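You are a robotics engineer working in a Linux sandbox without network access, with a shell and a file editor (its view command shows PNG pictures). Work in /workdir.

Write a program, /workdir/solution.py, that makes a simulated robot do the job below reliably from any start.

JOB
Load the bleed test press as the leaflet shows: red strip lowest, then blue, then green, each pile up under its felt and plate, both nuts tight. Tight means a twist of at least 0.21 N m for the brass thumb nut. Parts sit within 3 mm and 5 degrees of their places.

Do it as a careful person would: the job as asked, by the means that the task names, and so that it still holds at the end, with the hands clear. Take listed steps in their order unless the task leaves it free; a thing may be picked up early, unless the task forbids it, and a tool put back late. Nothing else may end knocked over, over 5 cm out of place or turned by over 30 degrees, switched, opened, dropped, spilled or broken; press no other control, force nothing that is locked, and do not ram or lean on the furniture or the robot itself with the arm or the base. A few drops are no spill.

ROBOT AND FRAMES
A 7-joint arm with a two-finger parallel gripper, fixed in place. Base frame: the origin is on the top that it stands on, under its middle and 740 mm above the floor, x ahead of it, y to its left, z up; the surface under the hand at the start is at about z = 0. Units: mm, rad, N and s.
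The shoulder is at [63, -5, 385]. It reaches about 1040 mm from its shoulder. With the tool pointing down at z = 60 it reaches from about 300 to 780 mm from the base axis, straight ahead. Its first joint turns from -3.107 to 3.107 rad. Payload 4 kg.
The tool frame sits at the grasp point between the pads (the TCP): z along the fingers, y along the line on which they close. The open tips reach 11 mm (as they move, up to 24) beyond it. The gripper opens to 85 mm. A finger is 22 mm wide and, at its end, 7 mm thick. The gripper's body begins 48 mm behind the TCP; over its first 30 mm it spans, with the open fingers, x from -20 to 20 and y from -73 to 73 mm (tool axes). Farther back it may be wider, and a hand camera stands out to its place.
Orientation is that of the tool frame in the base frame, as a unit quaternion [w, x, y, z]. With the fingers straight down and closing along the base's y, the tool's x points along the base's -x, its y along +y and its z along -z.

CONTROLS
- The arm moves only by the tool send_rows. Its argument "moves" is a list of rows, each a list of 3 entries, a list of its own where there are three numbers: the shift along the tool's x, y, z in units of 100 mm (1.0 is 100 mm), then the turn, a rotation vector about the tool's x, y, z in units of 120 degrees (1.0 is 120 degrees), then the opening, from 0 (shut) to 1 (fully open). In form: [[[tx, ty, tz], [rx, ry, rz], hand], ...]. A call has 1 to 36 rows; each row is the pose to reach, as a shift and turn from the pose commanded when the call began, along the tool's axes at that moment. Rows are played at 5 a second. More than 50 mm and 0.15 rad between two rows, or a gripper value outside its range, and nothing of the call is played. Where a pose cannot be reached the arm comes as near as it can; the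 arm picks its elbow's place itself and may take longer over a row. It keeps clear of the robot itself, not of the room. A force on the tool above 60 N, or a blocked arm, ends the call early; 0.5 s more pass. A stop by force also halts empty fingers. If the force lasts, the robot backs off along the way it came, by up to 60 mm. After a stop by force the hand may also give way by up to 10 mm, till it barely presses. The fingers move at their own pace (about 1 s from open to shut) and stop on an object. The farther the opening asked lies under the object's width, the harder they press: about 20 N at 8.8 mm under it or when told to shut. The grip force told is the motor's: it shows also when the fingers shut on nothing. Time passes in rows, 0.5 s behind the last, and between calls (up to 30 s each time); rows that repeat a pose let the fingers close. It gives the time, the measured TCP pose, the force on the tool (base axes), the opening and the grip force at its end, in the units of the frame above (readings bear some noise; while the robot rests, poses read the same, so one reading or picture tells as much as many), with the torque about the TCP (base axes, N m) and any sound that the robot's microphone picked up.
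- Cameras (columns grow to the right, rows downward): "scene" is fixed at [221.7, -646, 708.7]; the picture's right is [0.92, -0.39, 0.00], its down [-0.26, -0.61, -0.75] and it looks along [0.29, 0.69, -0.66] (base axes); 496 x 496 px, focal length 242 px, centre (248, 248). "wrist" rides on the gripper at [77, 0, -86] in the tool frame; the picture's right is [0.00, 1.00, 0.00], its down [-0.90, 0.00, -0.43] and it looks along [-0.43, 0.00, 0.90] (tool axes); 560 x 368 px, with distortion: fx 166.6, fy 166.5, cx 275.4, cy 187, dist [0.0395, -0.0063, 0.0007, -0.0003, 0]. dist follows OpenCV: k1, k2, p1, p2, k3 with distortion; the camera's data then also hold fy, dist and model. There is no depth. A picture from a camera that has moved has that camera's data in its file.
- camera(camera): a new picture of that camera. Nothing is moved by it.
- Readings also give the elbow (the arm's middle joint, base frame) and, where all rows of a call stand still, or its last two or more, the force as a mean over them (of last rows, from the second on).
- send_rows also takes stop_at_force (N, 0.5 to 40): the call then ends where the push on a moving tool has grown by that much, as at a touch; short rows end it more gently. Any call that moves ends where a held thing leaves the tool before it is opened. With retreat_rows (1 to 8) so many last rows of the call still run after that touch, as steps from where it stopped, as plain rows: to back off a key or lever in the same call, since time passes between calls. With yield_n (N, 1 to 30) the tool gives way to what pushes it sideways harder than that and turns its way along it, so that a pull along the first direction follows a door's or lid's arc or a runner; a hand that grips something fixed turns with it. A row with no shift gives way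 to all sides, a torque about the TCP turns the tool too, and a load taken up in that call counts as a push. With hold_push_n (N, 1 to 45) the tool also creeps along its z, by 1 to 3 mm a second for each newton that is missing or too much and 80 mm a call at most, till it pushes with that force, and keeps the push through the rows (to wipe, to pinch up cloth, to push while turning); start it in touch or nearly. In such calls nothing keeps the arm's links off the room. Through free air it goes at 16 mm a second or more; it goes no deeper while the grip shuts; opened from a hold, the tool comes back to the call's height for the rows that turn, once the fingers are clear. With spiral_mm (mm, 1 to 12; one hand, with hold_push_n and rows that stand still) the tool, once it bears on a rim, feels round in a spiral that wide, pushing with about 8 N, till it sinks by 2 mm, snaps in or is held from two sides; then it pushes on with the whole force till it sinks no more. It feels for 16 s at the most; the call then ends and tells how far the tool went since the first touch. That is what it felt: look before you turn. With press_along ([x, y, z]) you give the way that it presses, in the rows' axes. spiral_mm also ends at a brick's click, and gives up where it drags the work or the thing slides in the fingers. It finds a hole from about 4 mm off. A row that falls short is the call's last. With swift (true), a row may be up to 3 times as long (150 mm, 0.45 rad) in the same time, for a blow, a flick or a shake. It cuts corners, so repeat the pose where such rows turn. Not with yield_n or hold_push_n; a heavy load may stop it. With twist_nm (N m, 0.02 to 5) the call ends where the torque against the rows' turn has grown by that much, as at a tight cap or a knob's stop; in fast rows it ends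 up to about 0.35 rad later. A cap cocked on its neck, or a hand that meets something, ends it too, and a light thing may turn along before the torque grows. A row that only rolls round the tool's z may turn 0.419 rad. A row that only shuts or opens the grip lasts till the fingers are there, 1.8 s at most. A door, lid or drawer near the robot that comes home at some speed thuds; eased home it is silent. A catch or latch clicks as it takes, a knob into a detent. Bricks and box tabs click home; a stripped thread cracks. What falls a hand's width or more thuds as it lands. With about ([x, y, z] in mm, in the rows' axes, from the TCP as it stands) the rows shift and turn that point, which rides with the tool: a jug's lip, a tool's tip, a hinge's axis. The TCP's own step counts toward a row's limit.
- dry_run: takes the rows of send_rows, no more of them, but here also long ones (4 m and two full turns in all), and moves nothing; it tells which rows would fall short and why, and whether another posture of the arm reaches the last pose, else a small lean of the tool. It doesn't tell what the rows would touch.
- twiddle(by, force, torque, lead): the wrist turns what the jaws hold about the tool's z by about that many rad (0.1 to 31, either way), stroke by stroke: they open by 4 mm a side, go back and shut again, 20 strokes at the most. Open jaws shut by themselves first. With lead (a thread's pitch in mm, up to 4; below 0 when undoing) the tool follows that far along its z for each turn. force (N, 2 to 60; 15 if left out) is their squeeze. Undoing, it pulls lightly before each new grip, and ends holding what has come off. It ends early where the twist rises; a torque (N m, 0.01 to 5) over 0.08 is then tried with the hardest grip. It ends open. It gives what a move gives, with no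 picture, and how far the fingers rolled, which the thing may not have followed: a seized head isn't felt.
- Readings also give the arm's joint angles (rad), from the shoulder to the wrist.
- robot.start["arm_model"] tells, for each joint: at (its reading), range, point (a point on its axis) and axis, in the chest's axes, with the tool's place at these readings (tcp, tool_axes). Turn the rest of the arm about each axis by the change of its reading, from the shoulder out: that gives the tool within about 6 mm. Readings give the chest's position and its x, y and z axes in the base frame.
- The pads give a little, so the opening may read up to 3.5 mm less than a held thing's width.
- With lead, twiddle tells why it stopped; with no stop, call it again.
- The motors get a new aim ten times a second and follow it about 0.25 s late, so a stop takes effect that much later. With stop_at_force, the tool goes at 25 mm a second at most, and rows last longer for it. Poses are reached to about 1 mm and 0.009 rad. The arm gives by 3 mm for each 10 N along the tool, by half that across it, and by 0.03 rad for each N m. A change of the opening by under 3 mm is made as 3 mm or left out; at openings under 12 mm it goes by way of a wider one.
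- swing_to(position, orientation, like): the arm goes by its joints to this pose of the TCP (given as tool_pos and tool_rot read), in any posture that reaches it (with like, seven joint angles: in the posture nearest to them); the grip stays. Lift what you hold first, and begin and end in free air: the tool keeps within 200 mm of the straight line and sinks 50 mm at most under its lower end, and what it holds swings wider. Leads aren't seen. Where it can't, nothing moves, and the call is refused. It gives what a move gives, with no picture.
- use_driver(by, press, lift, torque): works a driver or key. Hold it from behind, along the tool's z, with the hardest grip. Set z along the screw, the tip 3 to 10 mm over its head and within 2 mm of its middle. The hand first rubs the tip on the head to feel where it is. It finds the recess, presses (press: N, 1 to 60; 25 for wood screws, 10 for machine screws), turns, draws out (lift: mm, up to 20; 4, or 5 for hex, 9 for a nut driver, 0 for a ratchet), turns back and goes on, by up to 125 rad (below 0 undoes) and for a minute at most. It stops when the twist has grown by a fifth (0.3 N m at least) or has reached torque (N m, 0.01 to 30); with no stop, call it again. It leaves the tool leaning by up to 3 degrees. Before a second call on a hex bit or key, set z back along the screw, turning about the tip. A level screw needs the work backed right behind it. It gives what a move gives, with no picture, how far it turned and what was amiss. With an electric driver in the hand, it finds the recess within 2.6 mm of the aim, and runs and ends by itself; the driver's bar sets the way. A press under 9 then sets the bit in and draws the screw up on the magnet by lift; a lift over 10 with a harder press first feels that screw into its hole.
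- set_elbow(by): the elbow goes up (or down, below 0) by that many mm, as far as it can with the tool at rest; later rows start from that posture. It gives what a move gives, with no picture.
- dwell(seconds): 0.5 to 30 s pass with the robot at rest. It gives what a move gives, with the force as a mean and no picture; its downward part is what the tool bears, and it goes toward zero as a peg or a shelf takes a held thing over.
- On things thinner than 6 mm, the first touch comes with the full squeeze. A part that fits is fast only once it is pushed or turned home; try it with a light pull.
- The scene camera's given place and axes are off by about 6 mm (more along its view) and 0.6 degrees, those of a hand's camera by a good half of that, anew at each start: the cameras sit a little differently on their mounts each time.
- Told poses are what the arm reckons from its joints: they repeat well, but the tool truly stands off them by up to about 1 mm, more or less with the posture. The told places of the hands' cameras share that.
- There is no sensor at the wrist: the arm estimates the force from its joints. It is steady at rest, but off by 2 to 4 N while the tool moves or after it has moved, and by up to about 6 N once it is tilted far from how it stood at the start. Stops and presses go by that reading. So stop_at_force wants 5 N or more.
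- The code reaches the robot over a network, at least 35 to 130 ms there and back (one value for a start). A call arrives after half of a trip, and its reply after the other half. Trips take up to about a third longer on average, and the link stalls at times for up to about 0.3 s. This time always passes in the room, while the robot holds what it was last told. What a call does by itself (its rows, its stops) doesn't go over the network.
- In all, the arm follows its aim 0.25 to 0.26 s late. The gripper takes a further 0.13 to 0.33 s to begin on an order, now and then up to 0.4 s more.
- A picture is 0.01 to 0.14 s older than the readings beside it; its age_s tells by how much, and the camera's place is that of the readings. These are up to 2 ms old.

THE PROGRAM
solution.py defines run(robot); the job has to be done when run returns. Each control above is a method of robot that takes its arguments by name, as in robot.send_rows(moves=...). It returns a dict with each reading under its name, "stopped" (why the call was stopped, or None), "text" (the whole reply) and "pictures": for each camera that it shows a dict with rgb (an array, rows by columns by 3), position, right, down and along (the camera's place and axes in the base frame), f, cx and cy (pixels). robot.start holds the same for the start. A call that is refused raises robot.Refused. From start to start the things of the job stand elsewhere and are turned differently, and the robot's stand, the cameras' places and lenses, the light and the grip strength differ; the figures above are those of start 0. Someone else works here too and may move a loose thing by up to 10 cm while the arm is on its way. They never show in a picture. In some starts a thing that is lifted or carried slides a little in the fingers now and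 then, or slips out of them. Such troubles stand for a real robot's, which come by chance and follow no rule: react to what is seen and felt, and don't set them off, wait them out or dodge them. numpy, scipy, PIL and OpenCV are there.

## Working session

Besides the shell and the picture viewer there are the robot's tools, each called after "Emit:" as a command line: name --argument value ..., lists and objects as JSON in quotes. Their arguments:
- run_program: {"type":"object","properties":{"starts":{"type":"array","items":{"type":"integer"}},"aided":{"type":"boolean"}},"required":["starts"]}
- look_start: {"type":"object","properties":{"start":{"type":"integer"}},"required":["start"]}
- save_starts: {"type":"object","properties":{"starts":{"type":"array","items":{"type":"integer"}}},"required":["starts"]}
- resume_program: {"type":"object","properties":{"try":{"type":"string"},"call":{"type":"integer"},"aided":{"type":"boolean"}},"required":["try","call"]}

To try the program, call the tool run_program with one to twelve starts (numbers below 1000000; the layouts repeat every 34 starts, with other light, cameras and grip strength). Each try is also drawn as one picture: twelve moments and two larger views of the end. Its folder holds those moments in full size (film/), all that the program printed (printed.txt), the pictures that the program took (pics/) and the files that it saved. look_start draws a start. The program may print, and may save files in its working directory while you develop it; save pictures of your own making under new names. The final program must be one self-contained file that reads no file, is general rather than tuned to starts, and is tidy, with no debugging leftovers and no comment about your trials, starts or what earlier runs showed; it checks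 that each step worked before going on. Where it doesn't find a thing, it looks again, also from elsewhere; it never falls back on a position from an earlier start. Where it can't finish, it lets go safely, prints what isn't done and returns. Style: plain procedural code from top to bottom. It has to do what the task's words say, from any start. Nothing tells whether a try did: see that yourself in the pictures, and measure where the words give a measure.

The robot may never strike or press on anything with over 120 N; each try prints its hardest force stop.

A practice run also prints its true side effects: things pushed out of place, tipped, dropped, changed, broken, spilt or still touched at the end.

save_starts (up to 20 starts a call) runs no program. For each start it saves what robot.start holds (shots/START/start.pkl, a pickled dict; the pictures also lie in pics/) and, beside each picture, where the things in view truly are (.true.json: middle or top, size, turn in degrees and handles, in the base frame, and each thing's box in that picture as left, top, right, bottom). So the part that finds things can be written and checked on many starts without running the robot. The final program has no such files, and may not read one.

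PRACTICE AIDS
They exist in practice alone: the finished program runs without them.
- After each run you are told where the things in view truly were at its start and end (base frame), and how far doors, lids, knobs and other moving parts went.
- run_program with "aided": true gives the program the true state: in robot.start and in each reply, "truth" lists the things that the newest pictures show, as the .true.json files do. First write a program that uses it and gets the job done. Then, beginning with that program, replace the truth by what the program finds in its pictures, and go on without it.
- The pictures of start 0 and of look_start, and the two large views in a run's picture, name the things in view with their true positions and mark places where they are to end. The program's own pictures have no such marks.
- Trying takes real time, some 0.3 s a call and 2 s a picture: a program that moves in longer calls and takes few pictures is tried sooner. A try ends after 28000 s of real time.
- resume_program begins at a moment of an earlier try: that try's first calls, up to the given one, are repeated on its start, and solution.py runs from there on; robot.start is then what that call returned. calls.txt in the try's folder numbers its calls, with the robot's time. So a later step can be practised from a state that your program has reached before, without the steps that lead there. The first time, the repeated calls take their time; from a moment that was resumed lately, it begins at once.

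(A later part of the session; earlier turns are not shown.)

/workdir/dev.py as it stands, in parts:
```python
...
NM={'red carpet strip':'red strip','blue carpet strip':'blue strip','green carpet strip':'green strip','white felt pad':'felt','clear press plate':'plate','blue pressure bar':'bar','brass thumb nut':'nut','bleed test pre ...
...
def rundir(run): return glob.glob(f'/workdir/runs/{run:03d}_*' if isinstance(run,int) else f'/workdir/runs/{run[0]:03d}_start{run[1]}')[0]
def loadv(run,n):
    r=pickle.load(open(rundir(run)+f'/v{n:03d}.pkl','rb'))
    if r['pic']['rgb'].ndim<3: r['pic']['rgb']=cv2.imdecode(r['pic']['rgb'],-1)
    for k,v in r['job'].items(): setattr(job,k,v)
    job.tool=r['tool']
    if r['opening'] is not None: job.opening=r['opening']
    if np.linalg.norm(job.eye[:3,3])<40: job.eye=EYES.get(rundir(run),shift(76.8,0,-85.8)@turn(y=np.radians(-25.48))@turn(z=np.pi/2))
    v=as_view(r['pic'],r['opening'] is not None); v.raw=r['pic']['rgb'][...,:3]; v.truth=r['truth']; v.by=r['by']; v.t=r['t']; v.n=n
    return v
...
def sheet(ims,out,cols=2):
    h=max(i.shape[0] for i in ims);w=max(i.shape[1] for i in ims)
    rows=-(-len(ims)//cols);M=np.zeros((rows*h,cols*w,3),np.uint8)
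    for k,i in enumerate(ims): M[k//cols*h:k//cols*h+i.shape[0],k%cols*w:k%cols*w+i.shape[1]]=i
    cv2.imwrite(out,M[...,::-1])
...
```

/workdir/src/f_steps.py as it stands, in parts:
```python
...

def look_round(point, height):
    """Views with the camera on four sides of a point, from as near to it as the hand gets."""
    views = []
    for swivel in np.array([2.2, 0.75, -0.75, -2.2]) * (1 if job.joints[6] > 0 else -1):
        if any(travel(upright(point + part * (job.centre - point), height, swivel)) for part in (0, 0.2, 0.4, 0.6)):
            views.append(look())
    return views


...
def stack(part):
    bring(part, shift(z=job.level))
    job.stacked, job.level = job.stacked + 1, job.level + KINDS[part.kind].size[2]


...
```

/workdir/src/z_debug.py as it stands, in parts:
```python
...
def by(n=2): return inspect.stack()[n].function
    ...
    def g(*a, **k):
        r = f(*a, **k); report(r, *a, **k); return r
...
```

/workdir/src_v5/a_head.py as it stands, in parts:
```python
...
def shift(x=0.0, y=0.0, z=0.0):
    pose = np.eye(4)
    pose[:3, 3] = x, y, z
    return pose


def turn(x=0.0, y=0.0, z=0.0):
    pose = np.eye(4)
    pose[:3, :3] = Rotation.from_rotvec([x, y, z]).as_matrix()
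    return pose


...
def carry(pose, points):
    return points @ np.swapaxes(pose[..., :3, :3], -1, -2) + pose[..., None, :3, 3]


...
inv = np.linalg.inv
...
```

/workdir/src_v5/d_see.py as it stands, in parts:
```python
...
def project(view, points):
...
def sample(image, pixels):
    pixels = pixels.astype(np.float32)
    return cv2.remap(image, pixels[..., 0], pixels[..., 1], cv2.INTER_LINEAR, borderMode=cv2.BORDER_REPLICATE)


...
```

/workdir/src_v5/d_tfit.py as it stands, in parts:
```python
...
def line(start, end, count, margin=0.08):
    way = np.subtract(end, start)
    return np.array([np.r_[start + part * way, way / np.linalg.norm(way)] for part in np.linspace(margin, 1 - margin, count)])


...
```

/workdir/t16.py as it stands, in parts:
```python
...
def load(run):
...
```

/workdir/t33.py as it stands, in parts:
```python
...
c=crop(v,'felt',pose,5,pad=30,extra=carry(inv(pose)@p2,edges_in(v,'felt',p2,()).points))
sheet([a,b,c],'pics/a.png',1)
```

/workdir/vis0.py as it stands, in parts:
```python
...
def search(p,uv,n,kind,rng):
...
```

```bash
cd /workdir && for s in 36 38 40 42 44; do echo == $s; grep -E "DROP felt" runs/028_start$s/log.txt | tail -1; t=$(grep -E "DROP felt" runs/028_start$s/log.txt | tail -1 | awk '{print int($1)}'); awk -v t=$t '$1>t && $1<t+190' runs/028_start$s/log.txt | grep -E "FOUND|PICK|STOP|locate|PLAN|DRAG|hold" | cut -c1-150; done
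```

```text
== 36
 916.6 DROP felt cross u 0.21 (430.3 157.3 131.8 y0.4 t0.3)
 958.9 FOUND felt (544.0 210.6 5.0 y66.7 t0.0) err[9.9 -119.9 z-24.0 y66.7] tilt 0
 968.3 PLAN felt cost 44 lean 32 along 24 side 0 (544.0 210.6 5.0 y66.7 t0.0)
 979.7   fit locate felt v 112 (548.1 213.6 5.0 y65.0 t0.0) s0.44 m0.44 err[17.9 -121.9 z-24.0 y65.0] tilt 0
 979.7 PLAN felt cost 32 lean 12 along 24 side 0 (548.1 213.6 5.0 y65.0 t0.0)
 986.5   fit locate felt v 113 (549.3 215.1 5.0 y65.2 t0.0) s0.69 m0.69 err[19.3 -122.5 z-24.0 y65.2] tilt 0
 990.9   STOP stopped in row 13: the force on the tool changed by as much  (560.8 241.0 29.1 y64.8 t11.6) F [-1.8, -2.2, 2.0] T 0.05 op 55.9  ['feel_t
 993.7   STOP stopped in row 5: the force on the tool changed by as much a (561.7 240.6 29.1 y65.1 t12.1) F [-1.1, -4.1, 3.4] T -0.06 op 55.9  ['feel_
 999.0 PICK felt False op 55.9 grip 0.1 
1041.2 FOUND felt (427.6 203.6 69.0 y0.9 t0.0) err[-3.1 -45.3 z20.0 y0.9] tilt 0
1049.0 PLAN felt cost 1 lean -0 along 0 side 0 (427.6 203.6 69.0 y0.9 t0.0)
1057.6   fit locate felt v 122 (436.2 207.8 69.0 y-0.3 t0.0) s0.31 m0.00 err[6.3 -41.1 z20.0 y-0.3] tilt 0
1057.6 PICK felt False op 55.9 grip 0.0 
1099.9 FOUND felt (526.4 260.0 77.7 y63.0 t11.1) err[51.6 -74.1 z28.7 y63.0] tilt 0
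== 38
 649.8 DROP felt cross u 0.87 (217.2 430.0 131.9 y90.1 t0.2)
 673.1 FOUND felt (274.8 427.4 0.0 y88.8 t0.0) err[-0.6 -0.8 z0.0 y-0.2] tilt 180
 683.0 PLAN felt NONE (274.8 427.4 0.0 y88.8 t0.0)
 683.0 DRAGPLAN felt cost 0 [60.  0.] (274.8 427.4 39.1 y60.0 t180.0)
 704.0   STOP stopped in row 10: the force on the tool changed by as much  (274.8 427.1 27.6 y59.8 t0.3) F [-2.2, -3.2, 0.8] T -0.13 op 0.0  ['drag_fr
 709.5 DRAGGED (333.2 428.8 27.5 y60.1 t0.5) [-5.8, -1.3, 7.9]
 709.5 PICK felt False op 0.0 grip 13.1 
 755.6 FOUND felt (224.6 461.9 17.0 y91.8 t0.0) err[32.1 -25.7 z-12.0 y1.8] tilt 0
 764.4 PLAN felt NONE (224.6 461.9 17.0 y91.8 t0.0)
 764.4 DRAGPLAN felt cost inf [60.  0.] (224.6 461.9 56.1 y0.0 t180.0)
 769.5 DRAGGED (334.7 427.6 174.7 y-176.6 t0.1) [-2.6, -3.4, -0.1]
 769.5 PICK felt False op 0.0 grip 18.1 
 789.8 FOUND felt (168.8 333.2 5.0 y157.9 t0.0) err[-7.1 100.5 z-24.0 y67.9] tilt 0
 799.2 PLAN felt NONE (168.8 333.2 5.0 y157.9 t0.0)
 799.2 DRAGPLAN felt cost inf [ 42.4 -42.4] (168.8 333.2 44.1 y0.0 t180.0)
 804.6 DRAGGED (201.1 429.0 175.3 y-54.5 t0.2) [-2.1, -3.2, -0.1]
 804.6 PICK felt False op 0.0 grip 18.5 
== 40
 139.6 DROP felt cross u 0.51 (429.2 -157.8 131.9 y0.0 t0.0)
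 181.2 FOUND felt (429.3 -143.7 17.0 y-0.2 t0.0) err[0.3 14.3 z7.0 y-0.2] tilt 30
 190.3 PLAN felt cost 13 lean -0 along 0 side 0 (429.3 -143.7 17.0 y-0.2 t0.0)
 196.9   fit locate felt v 25 (429.1 -139.0 17.0 y0.0 t0.0) s0.56 m0.56 err[0.1 19.0 z7.0 y0.0] tilt 30
 196.9 PLAN felt cost 13 lean -0 along 0 side 0 (429.1 -139.0 17.0 y0.0 t0.0)
 199.9   fit locate felt v 26 (429.5 -139.5 17.0 y-0.3 t0.0) s0.44 m0.25 err[0.4 18.5 z7.0 y-0.3] tilt 30
 201.5 PICK felt False op 56.4 grip 0.1 
 226.3 FOUND felt (490.6 -103.1 8.6 y91.2 t21.3) err[52.7 -55.5 z-1.5 y-88.8] tilt 30
 236.4 PLAN felt NONE (490.6 -103.1 8.6 y91.2 t21.3)
 236.4 DRAGPLAN felt cost inf [52. 30.] (489.3 -103.6 47.4 y0.0 t180.0)
 241.8 DRAGGED (429.9 -100.3 174.6 y-141.3 t0.2) [0.4, -0.5, -1.0]
 241.8 PICK felt False op 0.0 grip 15.5 
 278.1 FOUND felt (489.6 -102.8 7.9 y88.6 t17.2) err[55.7 -54.0 z-2.2 y88.6] tilt 30
 287.8 PLAN felt NONE (489.6 -102.8 7.9 y88.6 t17.2)
 287.8 DRAGPLAN felt cost inf [58.  15.5] (488.5 -103.3 46.8 y0.0 t180.0)
 293.2 DRAGGED (490.6 -102.4 175.1 y-139.5 t0.0) [0.3, 0.2, 0.7]
 293.2 PICK felt False op 0.0 grip 24.1 
== 42
 395.5 DROP felt cross u 0.84 (519.6 269.7 133.0 y-0.2 t0.2)
 419.3 FOUND felt (521.9 297.4 26.0 y0.5 t16.0) err[7.5 -21.5 z25.9 y1.5] tilt 180
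 428.7 PLAN felt cost 12 lean -0 along 0 side 0 (521.9 297.4 26.0 y0.5 t16.0)
 438.9   fit locate felt v 52 (523.2 315.8 21.8 y0.3 t16.0) s0.73 m0.73 err[8.3 -2.5 z21.7 y1.3] tilt 180
 438.9 PLAN felt cost 10 lean -0 along 0 side 0 (523.2 315.8 21.8 y0.3 t16.0)
 441.6   fit locate felt v 53 (521.6 314.6 21.8 y2.2 t16.0) s0.56 m0.00 err[6.6 -4.0 z21.7 y3.2] tilt 180
 443.1 PICK felt False op 56.3 grip 0.0 
 482.8 FOUND felt (518.3 313.1 0.0 y-0.6 t0.0) err[0.3 -0.9 z0.0 y0.4] tilt 180
 491.5 PLAN felt NONE (518.3 313.1 0.0 y-0.6 t0.0)
 491.5 DRAGPLAN felt cost 0 [30. 52.] (518.3 313.1 39.1 y0.0 t180.0)
 510.4   STOP stopped in row 10: the force on the tool changed by as much  (518.1 313.3 27.9 y0.3 t0.3) F [0.7, 0.6, 1.8] T 0.04 op 0.0  ['drag_free',
 516.0 DRAGGED (549.4 364.7 27.8 y0.0 t0.0) [-1.8, -2.4, 7.1]
 516.0 PICK felt False op 0.0 grip 18.1 
 558.2 FOUND felt (523.6 267.6 5.0 y0.1 t0.0) err[3.6 17.6 z-24.0 y0.1] tilt 0
 567.3 PLAN felt NONE (523.6 267.6 5.0 y0.1 t0.0)
 567.3 DRAGPLAN felt cost inf [ 0. 60.] (523.6 267.6 44.1 y0.0 t180.0)
 572.5 DRAGGED (547.8 365.0 175.0 y-89.1 t0.3) [1.2, 0.7, 0.8]
 572.5 PICK felt False op 0.0 grip 23.4 
== 44
 404.7 DROP felt cross u 0.31 (379.6 119.1 131.5 y-0.1 t0.0)
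 446.2 FOUND felt (383.0 127.6 8.7 y174.5 t18.0) err[-0.2 -0.4 z-0.4 y-0.5] tilt 19
 455.6 PLAN felt NONE (383.0 127.6 8.7 y174.5 t18.0)
 455.6 DRAGPLAN felt cost 0 [ 52. -30.] (383.4 128.8 47.6 y30.0 t180.0)
 475.7   STOP stopped in row 9: the force on the tool changed by as much a (384.5 129.3 38.7 y30.3 t0.4) F [0.1, -0.1, 0.4] T 0.05 op 0.0  ['drag_free
 481.1 DRAGGED (433.4 99.1 28.4 y30.3 t0.3) [-4.4, 0.9, 7.0]
 481.1 PICK felt False op 0.0 grip 16.7 
 524.5 FOUND felt (394.8 127.8 0.0 y-10.7 t0.0) err[-0.3 0.7 z-0.0 y0.3] tilt 0
 533.5 PLAN felt NONE (394.8 127.8 0.0 y-10.7 t0.0)
 533.5 DRAGPLAN felt cost 1 [ 52. -30.] (394.8 127.8 39.1 y30.0 t180.0)
 553.3   STOP stopped in row 10: the force on the tool changed by as much  (395.2 127.6 27.7 y30.0 t0.2) F [0.3, 0.2, -0.3] T 0.1 op 0.0  ['drag_free'
 558.9 DRAGGED (446.4 98.7 27.8 y30.1 t0.1) [-4.5, 2.1, 8.4]
 558.9 PICK felt False op 0.0 grip 11.4 
```

```bash
cd /workdir && cat > t36.py <<'E'
from dev import *
# crops of stray felts after injected drops
def strays(run,s,kind):
    out=[]
    for n in range(len(glob.glob(rundir((run,s))+'/v*.pkl'))):
        r=pickle.load(open(rundir((run,s))+f'/v{n:03d}.pkl','rb'))
        if r['by'][0]!='look_round': continue
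        T=[t for t in r['truth'] if NM.get(t['name'])==kind and t['centre'][2]<15]
        if T: out.append((n,T[0]))
    return out
ims=[]
for s in (34,36,38,40,42,44,46,50,54,66):
    L=strays(28,s,'felt')[-9:]
    for n,t in L[0:9:2]:
        v=loadv((28,s),n)
        c=project(v,np.array([t['centre']],float))[0].astype(int)
        im=cv2.getRectSubPix(np.ascontiguousarray(v.raw),(110,80),tuple(map(float,c)))
        im=cv2.resize(im,None,fx=2,fy=2,interpolation=cv2.INTER_CUBIC); cv2.putText(im,f'{s} v{n}',(2,12),0,0.45,(255,0,0),1); ims.append(im)
    while len(ims)%5: ims.append(np.zeros((160,220,3),np.uint8))
sheet(ims,'pics/a.png',5)
E
python3 t36.py
```

```text
(no output)
```

View /workdir/pics/a.png

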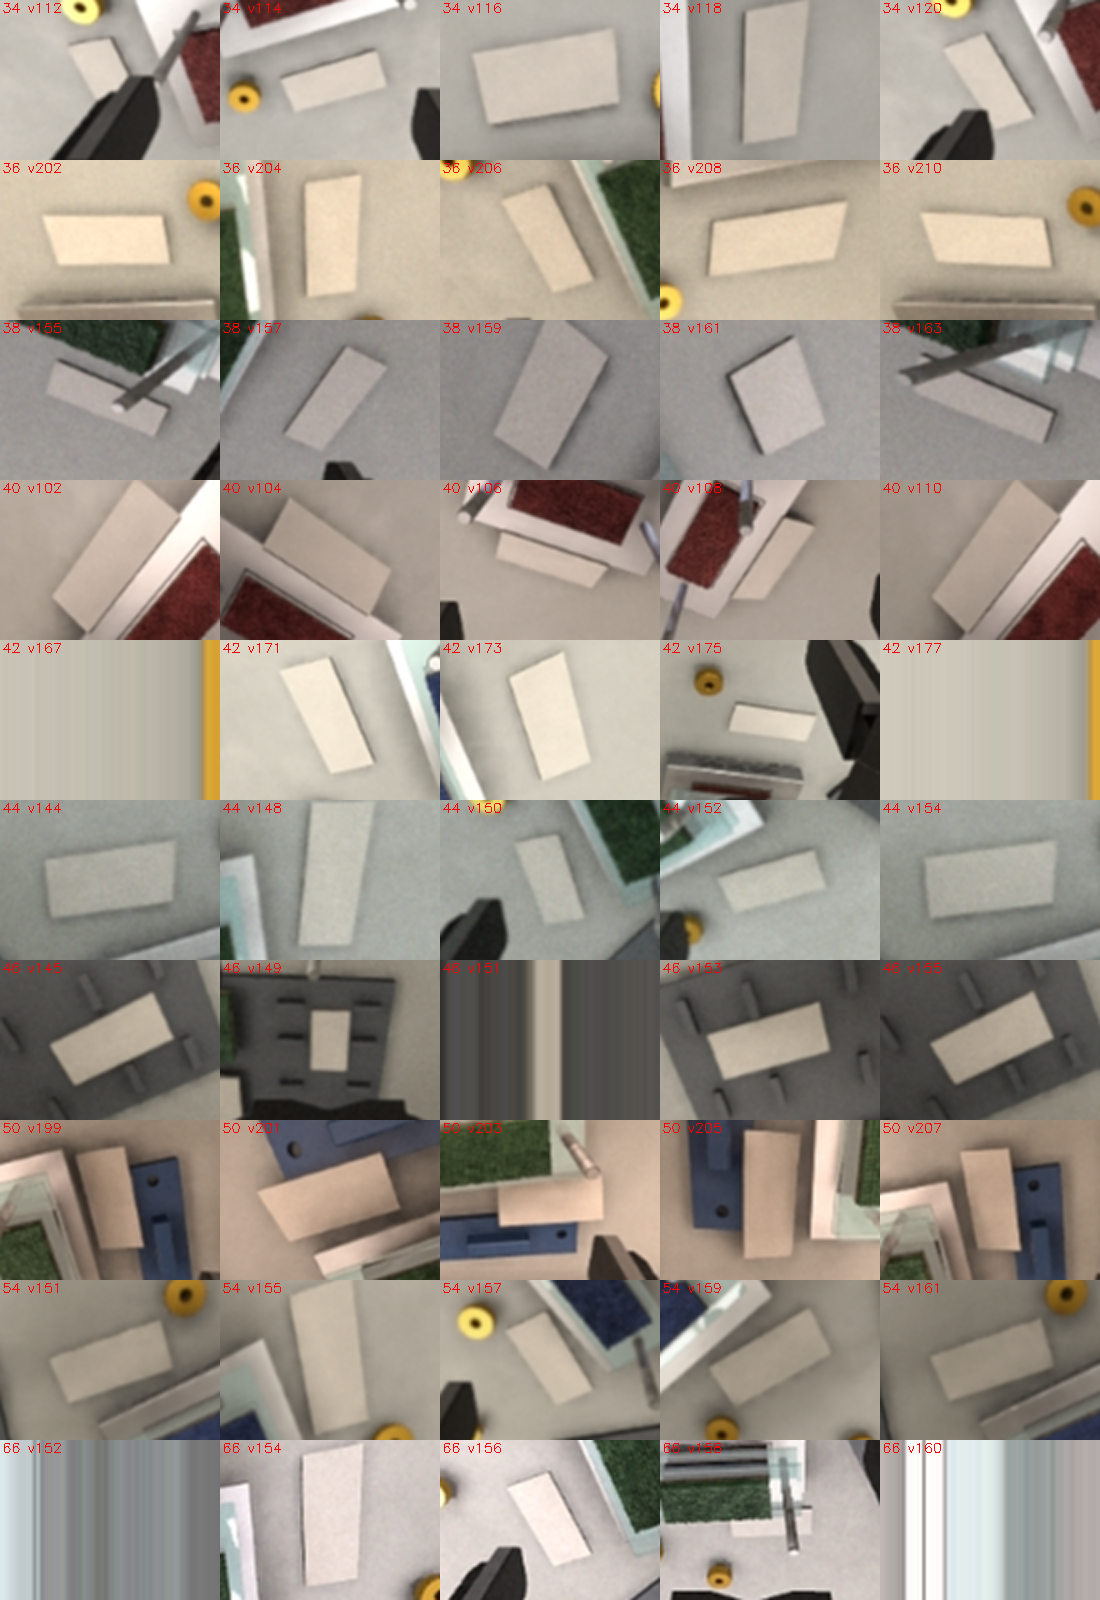

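```bash
cd /workdir && cat > drops.py <<'E'
# drops.py RUN [starts]: what followed each injected drop
import sys,glob,re
run=int(sys.argv[1]); S=list(map(int,sys.argv[2:])) or sorted(int(d.split('start')[1]) for d in glob.glob(f'runs/{run:03d}_*'))
for s in S:
    out=[];cur=None
    for l in open(f'runs/{run:03d}_start{s}/log.txt'):
        w=l[6:].split()
        if not w: continue
        if w[0]=='DROP' or w[0]=='FOUND' and cur is None:
            if cur: out.append(cur)
            cur=['%d t%s %s'%(s,l[:4].strip(),' '.join(w[1:]).split('(')[0] if w[0]=='DROP' else 'real '+w[1])]
        if cur is None: continue
        if w[0]=='FOUND':
            m=re.search(r'\((\S+) (\S+) (\S+) y\S+ t(\S+)\)(?: err\[(\S+) (\S+) z(\S+) y(\S+)\] tilt (\d+))?',l); g=m.groups()
            bad=g[4] is None or max(abs(float(x)) for x in g[4:8])>4
            cur.append('WRONG' if bad else 'z%.0ft%.0f/%s'%(float(g[2]),float(g[3]),g[8]))
        if w[0]=='DRAGGED': cur.append('drag')
        if w[0]=='PICK' and 'False' in w and cur[-1]!='drag': cur.append('nopick')
        if w[0]=='PUT' and 'False' in w and len(cur)>1: cur.append('noput')
        if w[0]=='ASKEW': cur.append('askew')
        if w[0]=='TOP': cur.append('TOP')
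        if w[0]=='PUT' and 'True' in w: cur.append('OK'); out.append(cur); cur=None
    if cur: out.append(cur)
    for c in out: print(' '.join(c[:11]+['..']*(len(c)>12)+c[11:][-1:]))
E
python3 drops.py 28
```

```text
34 t130 felt cross u 0.13  WRONG nopick WRONG nopick WRONG drag WRONG drag WRONG drag .. WRONG
36 t107 red strip cross u 0.20  z0t0/0 OK
36 t257 plate cross u 0.00  z0t0/0 OK
36 t378 blue strip cross u 0.42  z0t0/0 drag z0t0/0 OK
36 t569 felt down u 0.86  z49t0/0
36 t634 plate swing u 0.29  z17t0/0 OK
36 t789 real green z17t0/0
36 t820 green strip cross u 0.91  z58t0/0 OK
36 t916 felt cross u 0.21  WRONG nopick WRONG nopick WRONG nopick WRONG drag WRONG drag .. WRONG
38 t177 plate cross u 0.87  z0t0/180 nopick z0t0/180 OK
38 t363 blue strip cross u 0.89  z38t0/0 OK
38 t538 green strip cross u 0.00  z0t0/0 OK
38 t649 felt cross u 0.87  z0t0/180 drag WRONG drag WRONG drag WRONG nopick WRONG nopick .. WRONG
40 t139 felt cross u 0.51  WRONG nopick WRONG drag WRONG drag WRONG drag WRONG drag .. WRONG
42 t133 felt cross u 0.26  z0t0/0 OK
42 t244 plate cross u 0.23  z0t0/0 OK
42 t395 felt cross u 0.84  WRONG nopick z0t0/180 drag WRONG drag WRONG nopick WRONG nopick .. WRONG
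44 t98 red strip down u 0.18  z17t0/0
44 t158 felt down u 0.42  z29t0/0 OK
44 t404 felt cross u 0.31  z9t18/19 drag z0t0/0 drag WRONG nopick WRONG drag WRONG nopick .. WRONG
46 t130 felt swing u 0.24  z16t8/8 OK
46 t315 felt swing u 0.32  z17t21/21 nopick z5t0/0 nopick z5t0/0 nopick z5t0/0 nopick z5t0/0 nopick .. z9t1/0
48 t102 red strip down u 0.76  z18t0/0 OK
48 t198 plate cross u 0.92  z11t21/159 nopick z9t26/159 OK
48 t368 blue strip down u 0.80  z38t0/0
48 t427 felt swing u 0.71  z22t29/29 nopick z22t27/27 OK
48 t606 real felt z49t0/0 TOP noput z17t0/0 TOP OK
48 t798 plate cross u 0.45  WRONG drag z0t0/0 OK
48 t1025 felt cross u 0.41  z0t0/0 drag WRONG drag WRONG nopick WRONG drag WRONG nopick .. OK
48 t1632 real felt WRONG drag WRONG nopick WRONG drag WRONG drag WRONG
50 t99 red strip cross u 0.96  z18t0/0 OK
50 t355 plate cross u 0.56  z8t28/23 drag z0t0/0 drag z0t0/0 drag z0t0/0 TOP nopick z49t0/0 OK
50 t763 green strip cross u 0.00  z17t0/0 OK
50 t909 plate cross u 0.89  z5t0/162 nopick z9t23/162 drag z0t0/180 TOP nopick z69t0/0 nopick z69t0/0 .. OK
50 t1665 real felt z6t18/164 drag z6t19/163 drag z6t20/163
52 t104 red strip cross u 0.62 
54 t172 plate swing u 0.20  z17t0/1 OK
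54 t292 blue strip swing u 0.03  z17t0/0 OK
54 t404 felt cross u 0.37  z9t28/28 drag z9t24/24 drag z0t0/0 nopick z0t0/0 nopick z0t0/0 nopick .. z0t0/0
66 t103 red strip cross u 0.10  z0t0/0 OK
66 t295 blue strip swing u 0.85  z0t0/0 OK
66 t409 felt down u 0.26  z49t0/0
66 t473 plate down u 0.11  z53t0/0 OK
66 t564 felt cross u 0.38  z0t0/0 drag WRONG nopick WRONG drag WRONG drag WRONG drag .. WRONG
```

```bash
cd /workdir && f() { awk -v a=$2 -v b=$3 '$1>a && $1<b' runs/028_start$1/log.txt | grep -E "FOUND|PICK|STOP|locate|PLAN|DRAG|hold|TRAVEL|TOP|PUT|SURVEY" | sed 's/stopped in row.*as much a\? */force /' | cut -c1-140; }; echo 54; f 54 440 700; echo 46; f 46 350 480; echo 38; f 38 200 290; echo 48; f 48 200 330
```

```text
54
 446.9 FOUND felt (128.3 -427.6 9.1 y88.9 t28.2) err[0.4 -0.3 z-0.2 y-0.1] tilt 28
 455.9 PLAN felt NONE (128.3 -427.6 9.1 y88.9 t28.2)
 455.9 DRAGPLAN felt cost 11 [-15.5 -58. ] (130.2 -427.6 47.7 y-120.0 t180.0)
 473.8   STOP force (130.2 -427.6 39.2 y-120.0 t0.1) F [1.6, 0.2, 3.5] T 0.07 op 0.0  ['drag_free', 'g']
 479.1 DRAGGED (114.5 -485.2 30.8 y-120.0 t0.3) [0.6, 2.1, 4.5]
 479.1 PICK felt False op 0.0 grip 25.4 
 504.6 SURVEY (200.5 -429.4 0.0 y90.0 t0.0) err[0.6 -0.5 z0.0 y-0.0] tilt 0
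 521.6 FOUND felt (128.2 -443.7 8.8 y84.1 t23.8) err[0.2 0.3 z0.7 y0.1] tilt 24
 532.8 PLAN felt NONE (128.2 -443.7 8.8 y84.1 t23.8)
 532.8 DRAGPLAN felt cost 0 [-15.5 -58. ] (129.8 -443.8 47.6 y-60.0 t180.0)
 553.6   STOP force (130.1 -444.3 38.5 y-59.8 t0.3) F [2.1, -0.2, 4.1] T -0.05 op 0.0  ['drag_free', 'g']
 559.0 DRAGGED (114.9 -501.4 27.5 y-59.7 t0.2) [0.8, 3.4, 8.9]
 559.0 PICK felt False op 0.0 grip 24.2 
 585.4 SURVEY (200.9 -429.3 0.0 y90.0 t0.0) err[0.7 -0.9 z0.0 y-0.0] tilt 0
 602.3 FOUND felt (121.6 -475.8 0.0 y80.7 t0.0) err[0.3 -0.6 z-0.0 y-0.3] tilt 0
 613.9 PLAN felt cost 19 lean -0 along 12 side 0 (121.6 -475.8 0.0 y80.7 t0.0)
 622.9   fit locate felt v 72 (121.9 -474.9 0.0 y80.6 t0.0) s1.00 m1.00 err[1.2 -0.7 z-0.0 y-0.4] tilt 0
 622.9 PLAN felt cost 20 lean -0 along 12 side 0 (121.9 -474.9 0.0 y80.6 t0.0)
 626.6   fit locate felt v 73 (121.8 -475.5 0.0 y80.6 t0.0) s1.00 m1.00 err[0.7 -0.7 z-0.0 y-0.4] tilt 0
 629.2   STOP force (120.2 -487.0 31.3 y-99.7 t0.4) F [0.8, 1.1, 4.8] T 0.09 op 56.2  ['feel_to', 'take']
 631.5   STOP force (120.2 -487.2 31.2 y-99.5 t0.6) F [1.1, 1.3, 2.2] T 0.04 op 56.2  ['feel_to', 'take']
 634.0 PICK felt False op 56.2 grip 0.1 
 659.2 SURVEY (200.6 -429.5 0.0 y89.9 t0.0) err[0.5 -0.6 z0.0 y-0.1] tilt 0
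 676.1 FOUND felt (121.9 -475.6 0.0 y80.6 t0.0) err[0.5 -0.8 z-0.0 y-0.4] tilt 0
 686.3 PLAN felt cost 20 lean -0 along 12 side 0 (121.9 -475.6 0.0 y80.6 t0.0)
 694.1   fit locate felt v 82 (121.6 -475.2 0.0 y80.4 t0.0) s1.00 m1.00 err[0.9 -0.5 z-0.0 y-0.6] tilt 0
 694.1 PLAN felt cost 20 lean -0 along 12 side 0 (121.6 -475.2 0.0 y80.4 t0.0)
 697.8   fit locate felt v 83 (121.6 -475.5 0.0 y80.5 t0.0) s1.00 m1.00 err[0.6 -0.5 z-0.0 y-0.5] tilt 0
46
 354.4 FOUND felt (4.0 -441.7 17.1 y140.4 t21.3) err[-0.5 0.2 z0.9 y-0.6] tilt 21
 360.8 PLAN felt cost 1 lean -0 along 0 side 0 (4.0 -441.7 17.1 y140.4 t21.3)
 366.1   fit locate felt v 46 (4.1 -441.4 17.0 y140.5 t21.3) s1.00 m1.00 err[-0.3 -0.1 z0.8 y-0.5] tilt 21
 366.1 PLAN felt cost 1 lean -0 along 0 side 0 (4.1 -441.4 17.0 y140.5 t21.3)
 368.4   fit locate felt v 47 (0.9 -441.9 17.9 y138.7 t21.3) s0.29 m0.00 err[-21.5 21.1 z9.7 y-6.3] tilt 0
 370.1 PICK felt False op 56.0 grip 0.1 
 393.7 SURVEY (191.8 -543.9 0.0 y134.9 t0.0) err[-0.5 -0.6 z0.0 y-0.1] tilt 0
 410.8 FOUND felt (-0.9 -412.5 5.0 y144.6 t0.0) err[-0.6 -1.0 z-3.0 y-0.4] tilt 0
 417.1 PLAN felt cost 2 lean -0 along 0 side 0 (-0.9 -412.5 5.0 y144.6 t0.0)
 421.2   fit locate felt v 56 (-2.3 -412.4 5.0 y144.7 t0.0) s1.00 m1.00 err[0.6 -0.3 z-3.0 y-0.3] tilt 0
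 421.2 PLAN felt cost 2 lean -0 along 0 side 0 (-2.3 -412.4 5.0 y144.7 t0.0)
 423.8   fit locate felt v 57 (-2.2 -412.0 5.0 y144.6 t0.0) s0.50 m0.50 err[0.7 -0.6 z-3.0 y-0.4] tilt 0
 426.9   STOP force (-2.2 -413.1 36.7 y-35.3 t0.3) F [-0.8, 0.1, 2.3] T 0.12 op 56.0  ['feel_to', 'take']
 429.2   STOP force (-2.7 -412.2 36.7 y-35.6 t0.1) F [0.2, 1.7, -0.2] T 0.08 op 56.0  ['feel_to', 'take']
 433.2 PICK felt False op 56.0 grip 0.1 
 455.6 SURVEY (191.8 -544.0 0.0 y134.9 t0.0) err[-0.6 -0.6 z0.0 y-0.1] tilt 0
 472.9 FOUND felt (-1.2 -412.8 5.0 y144.5 t0.0) err[-0.6 -0.6 z-3.0 y-0.5] tilt 0
 479.7 PLAN felt cost 2 lean -0 along 0 side 0 (-1.2 -412.8 5.0 y144.5 t0.0)
38
 202.2 SURVEY (200.9 429.7 0.0 y89.9 t0.0) err[-0.3 -0.9 z0.0 y-0.1] tilt 0
 202.2 FOUND plate (289.6 440.6 0.0 y102.6 t0.0) err[-0.5 -0.5 z-0.5 y0.6] tilt 180
 209.8 PLAN plate cost 16 lean -0 along 0 side 0 (289.6 440.6 0.0 y102.6 t0.0)
 219.6   fit locate plate v 25 (289.3 440.2 0.0 y102.4 t0.0) s0.78 m0.68 err[-0.8 -0.1 z-0.5 y0.4] tilt 180
 219.6 PLAN plate cost 16 lean -0 along 0 side 0 (289.3 440.2 0.0 y102.4 t0.0)
 223.0   fit locate plate v 26 (289.0 440.2 0.0 y102.5 t0.0) s0.79 m0.79 err[-0.8 0.1 z-0.5 y0.5] tilt 180
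 229.3   STOP force (289.4 440.4 27.0 y102.6 t0.4) F [-1.8, -3.7, 1.7] T -0.04 op 72.0  ['feel_to', 'take']
 231.8   STOP force (289.5 440.8 27.0 y102.8 t0.6) F [-2.9, -2.5, 1.1] T -0.01 op 72.0  ['feel_to', 'take']
 235.2 PICK plate False op 72.0 grip 0.2 
 259.0 SURVEY (200.9 429.6 0.0 y90.0 t0.0) err[-0.4 -0.9 z0.0 y-0.0] tilt 0
 275.9 FOUND plate (288.8 439.9 0.0 y102.5 t0.0) err[-1.0 0.4 z-0.5 y0.5] tilt 180
 282.3 PLAN plate cost 18 lean -0 along -15 side 0 (288.8 439.9 0.0 y102.5 t0.0)
 288.5   fit locate plate v 35 (288.6 440.0 0.0 y102.3 t0.0) s0.88 m0.88 err[-0.8 0.6 z-0.5 y0.3] tilt 180
 288.5 PLAN plate cost 18 lean -0 along -15 side 0 (288.6 440.0 0.0 y102.3 t0.0)
48
 221.6 SURVEY (430.1 199.9 0.0 y0.2 t0.0) err[0.1 -0.1 z0.0 y0.2] tilt 0
 221.6 FOUND plate (425.5 136.2 10.7 y0.1 t21.2) err[0.5 0.7 z1.0 y0.1] tilt 159
 227.6 PLAN plate cost 7 lean -0 along 0 side 0 (425.5 136.2 10.7 y0.1 t21.2)
 233.4   fit locate plate v 27 (425.5 136.6 10.8 y0.2 t21.2) s0.81 m0.81 err[0.5 1.1 z1.1 y0.2] tilt 159
 233.4 PLAN plate cost 6 lean -0 along 0 side 0 (425.5 136.6 10.8 y0.2 t21.2)
 235.9   fit locate plate v 28 (426.1 135.7 10.5 y0.8 t21.2) s0.71 m0.71 err[1.1 0.1 z0.8 y0.8] tilt 159
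 240.5   STOP force (426.5 129.0 29.5 y0.6 t21.1) F [-1.0, 0.4, 2.6] T -0.21 op 72.3  ['feel_to', 'take']
 242.9   STOP force (425.6 129.0 28.6 y0.9 t20.9) F [-1.1, -0.1, 2.1] T -0.25 op 72.3  ['feel_to', 'take']
 246.7 PICK plate False op 72.3 grip 0.0 
 270.9 SURVEY (430.1 199.9 0.0 y0.2 t0.0) err[0.1 -0.1 z0.0 y0.2] tilt 0
 287.3 FOUND plate (425.3 136.9 8.8 y0.1 t25.9) err[0.4 0.3 z-1.0 y0.1] tilt 159
 293.2 PLAN plate cost 13 lean -0 along 15 side 0 (425.3 136.9 8.8 y0.1 t25.9)
 299.1   fit locate plate v 37 (425.1 137.1 8.9 y0.3 t25.9) s0.81 m0.81 err[0.1 0.5 z-0.9 y0.3] tilt 159
 299.1 PLAN plate cost 13 lean -0 along 15 side 0 (425.1 137.1 8.9 y0.3 t25.9)
 302.0   fit locate plate v 38 (425.0 136.0 8.3 y1.2 t25.9) s0.65 m0.65 err[0.0 -0.7 z-1.4 y1.2] tilt 159
 305.8   STOP force (440.9 125.0 31.9 y0.9 t25.6) F [-2.9, -1.2, 1.4] T -0.28 op 72.3  ['feel_to', 'take']
 309.3   STOP force (440.6 131.5 21.3 y1.0 t25.8) F [-1.5, 0.8, 1.6] T -0.29 op 74.2  ['feel_to', 'take']
 311.9   STOP force (441.2 130.7 17.7 y1.1 t25.4) F [-3.3, -0.7, 3.3] T -0.25 op 75.2  ['feel_to', 'take']
 316.5   STOP stopped in row 1: the held thing left the tool; the commande (439.5 130.7 18.7 y1.3 t25.7) F [-1.4, -0.2, 4.7] T -0.24 op 74.2
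 318.3   STOP stopped in row 1: the held thing left the tool; the commande (440.5 129.1 20.1 y1.3 t25.7) F [-2.6, -0.3, 2.1] T -0.38 op 74.2
 323.6 PICK plate True op 56.4 grip 24.0 tip -6.0
 326.6   fit measure_hold plate v 39 (430.6 80.9 131.4 y0.4 t1.3) s0.48 m0.00 err[0.5 -1.1 z5.9 y0.4] tilt 175
 326.6   fit measure_hold plate v 39 (430.8 81.7 134.1 y-0.4 t3.9) s0.41 m0.00 err[0.3 -0.3 z8.6 y-0.4] tilt 175
 326.6   fit measure_hold plate v 39 (429.1 82.1 130.8 y-0.2 t6.1) s0.61 m0.34 err[-1.2 0.0 z5.3 y-0.2] tilt 175
 326.6   hold (430.6 81.9 131.4 y0.3 t1.2) err[0.5 -0.1 z5.9 y0.3] tilt 175 tip -5.2 op 56.4
```

```bash
cd /workdir && python3 - <<'E'
from dev import *
ims=[]
for s,n,c in ((52,17,(509,101,6)),(52,18,(509,101,6)),(52,19,(509,101,6)),(52,20,(509,101,6)),(54,70,(121,-476,2)),(54,72,(121,-476,2)),(46,56,(-2,-413,10)),(46,57,(-2,-413,10))):
    v=loadv((28,s),n); p=project(v,np.array([c],float))[0]
    im=cv2.getRectSubPix(np.ascontiguousarray(v.raw),(150,120),tuple(map(float,p)))
    im=cv2.resize(im,None,fx=2,fy=2,interpolation=cv2.INTER_CUBIC); cv2.putText(im,f'{s} v{n} {v.by[0]}',(2,12),0,0.45,(255,0,0),1); ims.append(im)
    if s==52: print([t for t in v.truth if 'red' in t['name']][0]['tilt'], sample(v.rgb,p[None,None])[0,0])
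sheet(ims,'pics/a.png',4)
E
```

```text
180 [0.68 0.58 0.43]
180 [0.76 0.64 0.48]
180 [0.77 0.66 0.5 ]
180 [0.84 0.71 0.53]
```

View /workdir/pics/a.png

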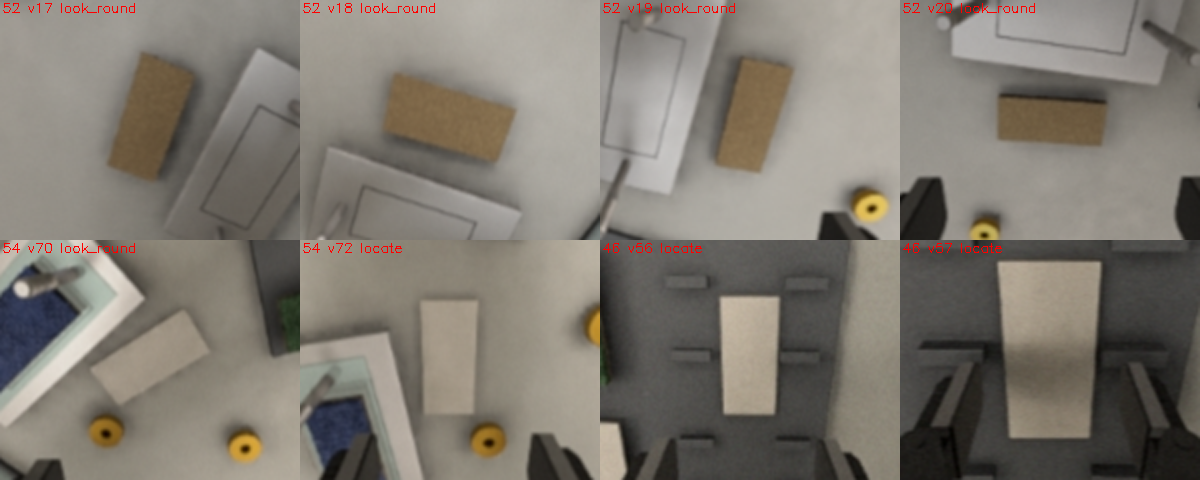

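```bash
cd /workdir && python3 - <<'E'
from dev import *
run=(28,50)
N=len(glob.glob(rundir(run)+'/v*.pkl'))
v0=loadv(run,8); T0=v0.truth
ims=[]
import itertools
alltruth={}
for n in range(11):
    for t in loadv(run,n).truth: alltruth.setdefault((t['name'],tuple(np.round(np.array(t['centre'])/20))),t)
T0=list(alltruth.values())
for name in ('specimen board','plate board'):
    b=[t for t in T0 if t['name']==name][0]; print({k:b[k] for k in b if k in('size','centre','yaw','foot_top_z')})
    B=shift(*b['centre'][:2])@turn(z=np.radians(b['yaw']))
    print([(t['name'][:6],(inv(B)@np.r_[t['centre'],1])[:2].round()) for t in T0 if t['name'] in NM and np.linalg.norm(np.array(t['centre'])-b['centre'])<130])
    best=sorted(range(150,N),key=lambda n:np.linalg.norm(pickle.load(open(rundir(run)+f'/v{n:03d}.pkl','rb'))['tool'][:2,3]-b['centre'][:2]))[:2]
    for n in best:
        v=loadv(run,n); g=np.arange(-150,150,0.5)
        P=carry(B,np.stack(np.broadcast_arrays(g,-g[:,None],17.0),-1))
        im=sample(np.ascontiguousarray(v.raw),project(v,P)); im=np.uint8(np.clip((im/255.)**0.6*255,0,255))
        for k in range(0,600,40): cv2.line(im,(k+20,0),(k+20,6),(255,255,0)); cv2.line(im,(0,k+20),(6,k+20),(255,255,0))
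        cv2.drawMarker(im,(300,300),(255,0,0)); ims.append(im)
sheet(ims,'pics/a.png',2)
E
```

```text
{'centre': [705.0, 238.0, 9.0], 'size': [230.0, 210.0, 17.0], 'yaw': 0.0, 'foot_top_z': [0.0, 17.0]}
[('red ca', array([-62.,   0.])), ('white ', array([ 61., -78.])), ('blue c', array([-62.,  78.])), ('white ', array([62.,  0.])), ('green ', array([-63., -78.])), ('white ', array([62., 78.]))]
{'centre': [192.0, 183.0, 9.0], 'size': [130.0, 240.0, 17.0], 'yaw': 2.0, 'foot_top_z': [0.0, 17.0]}
[('clear ', array([  1., -90.])), ('clear ', array([-0.,  0.])), ('clear ', array([ 0., 90.]))]
```

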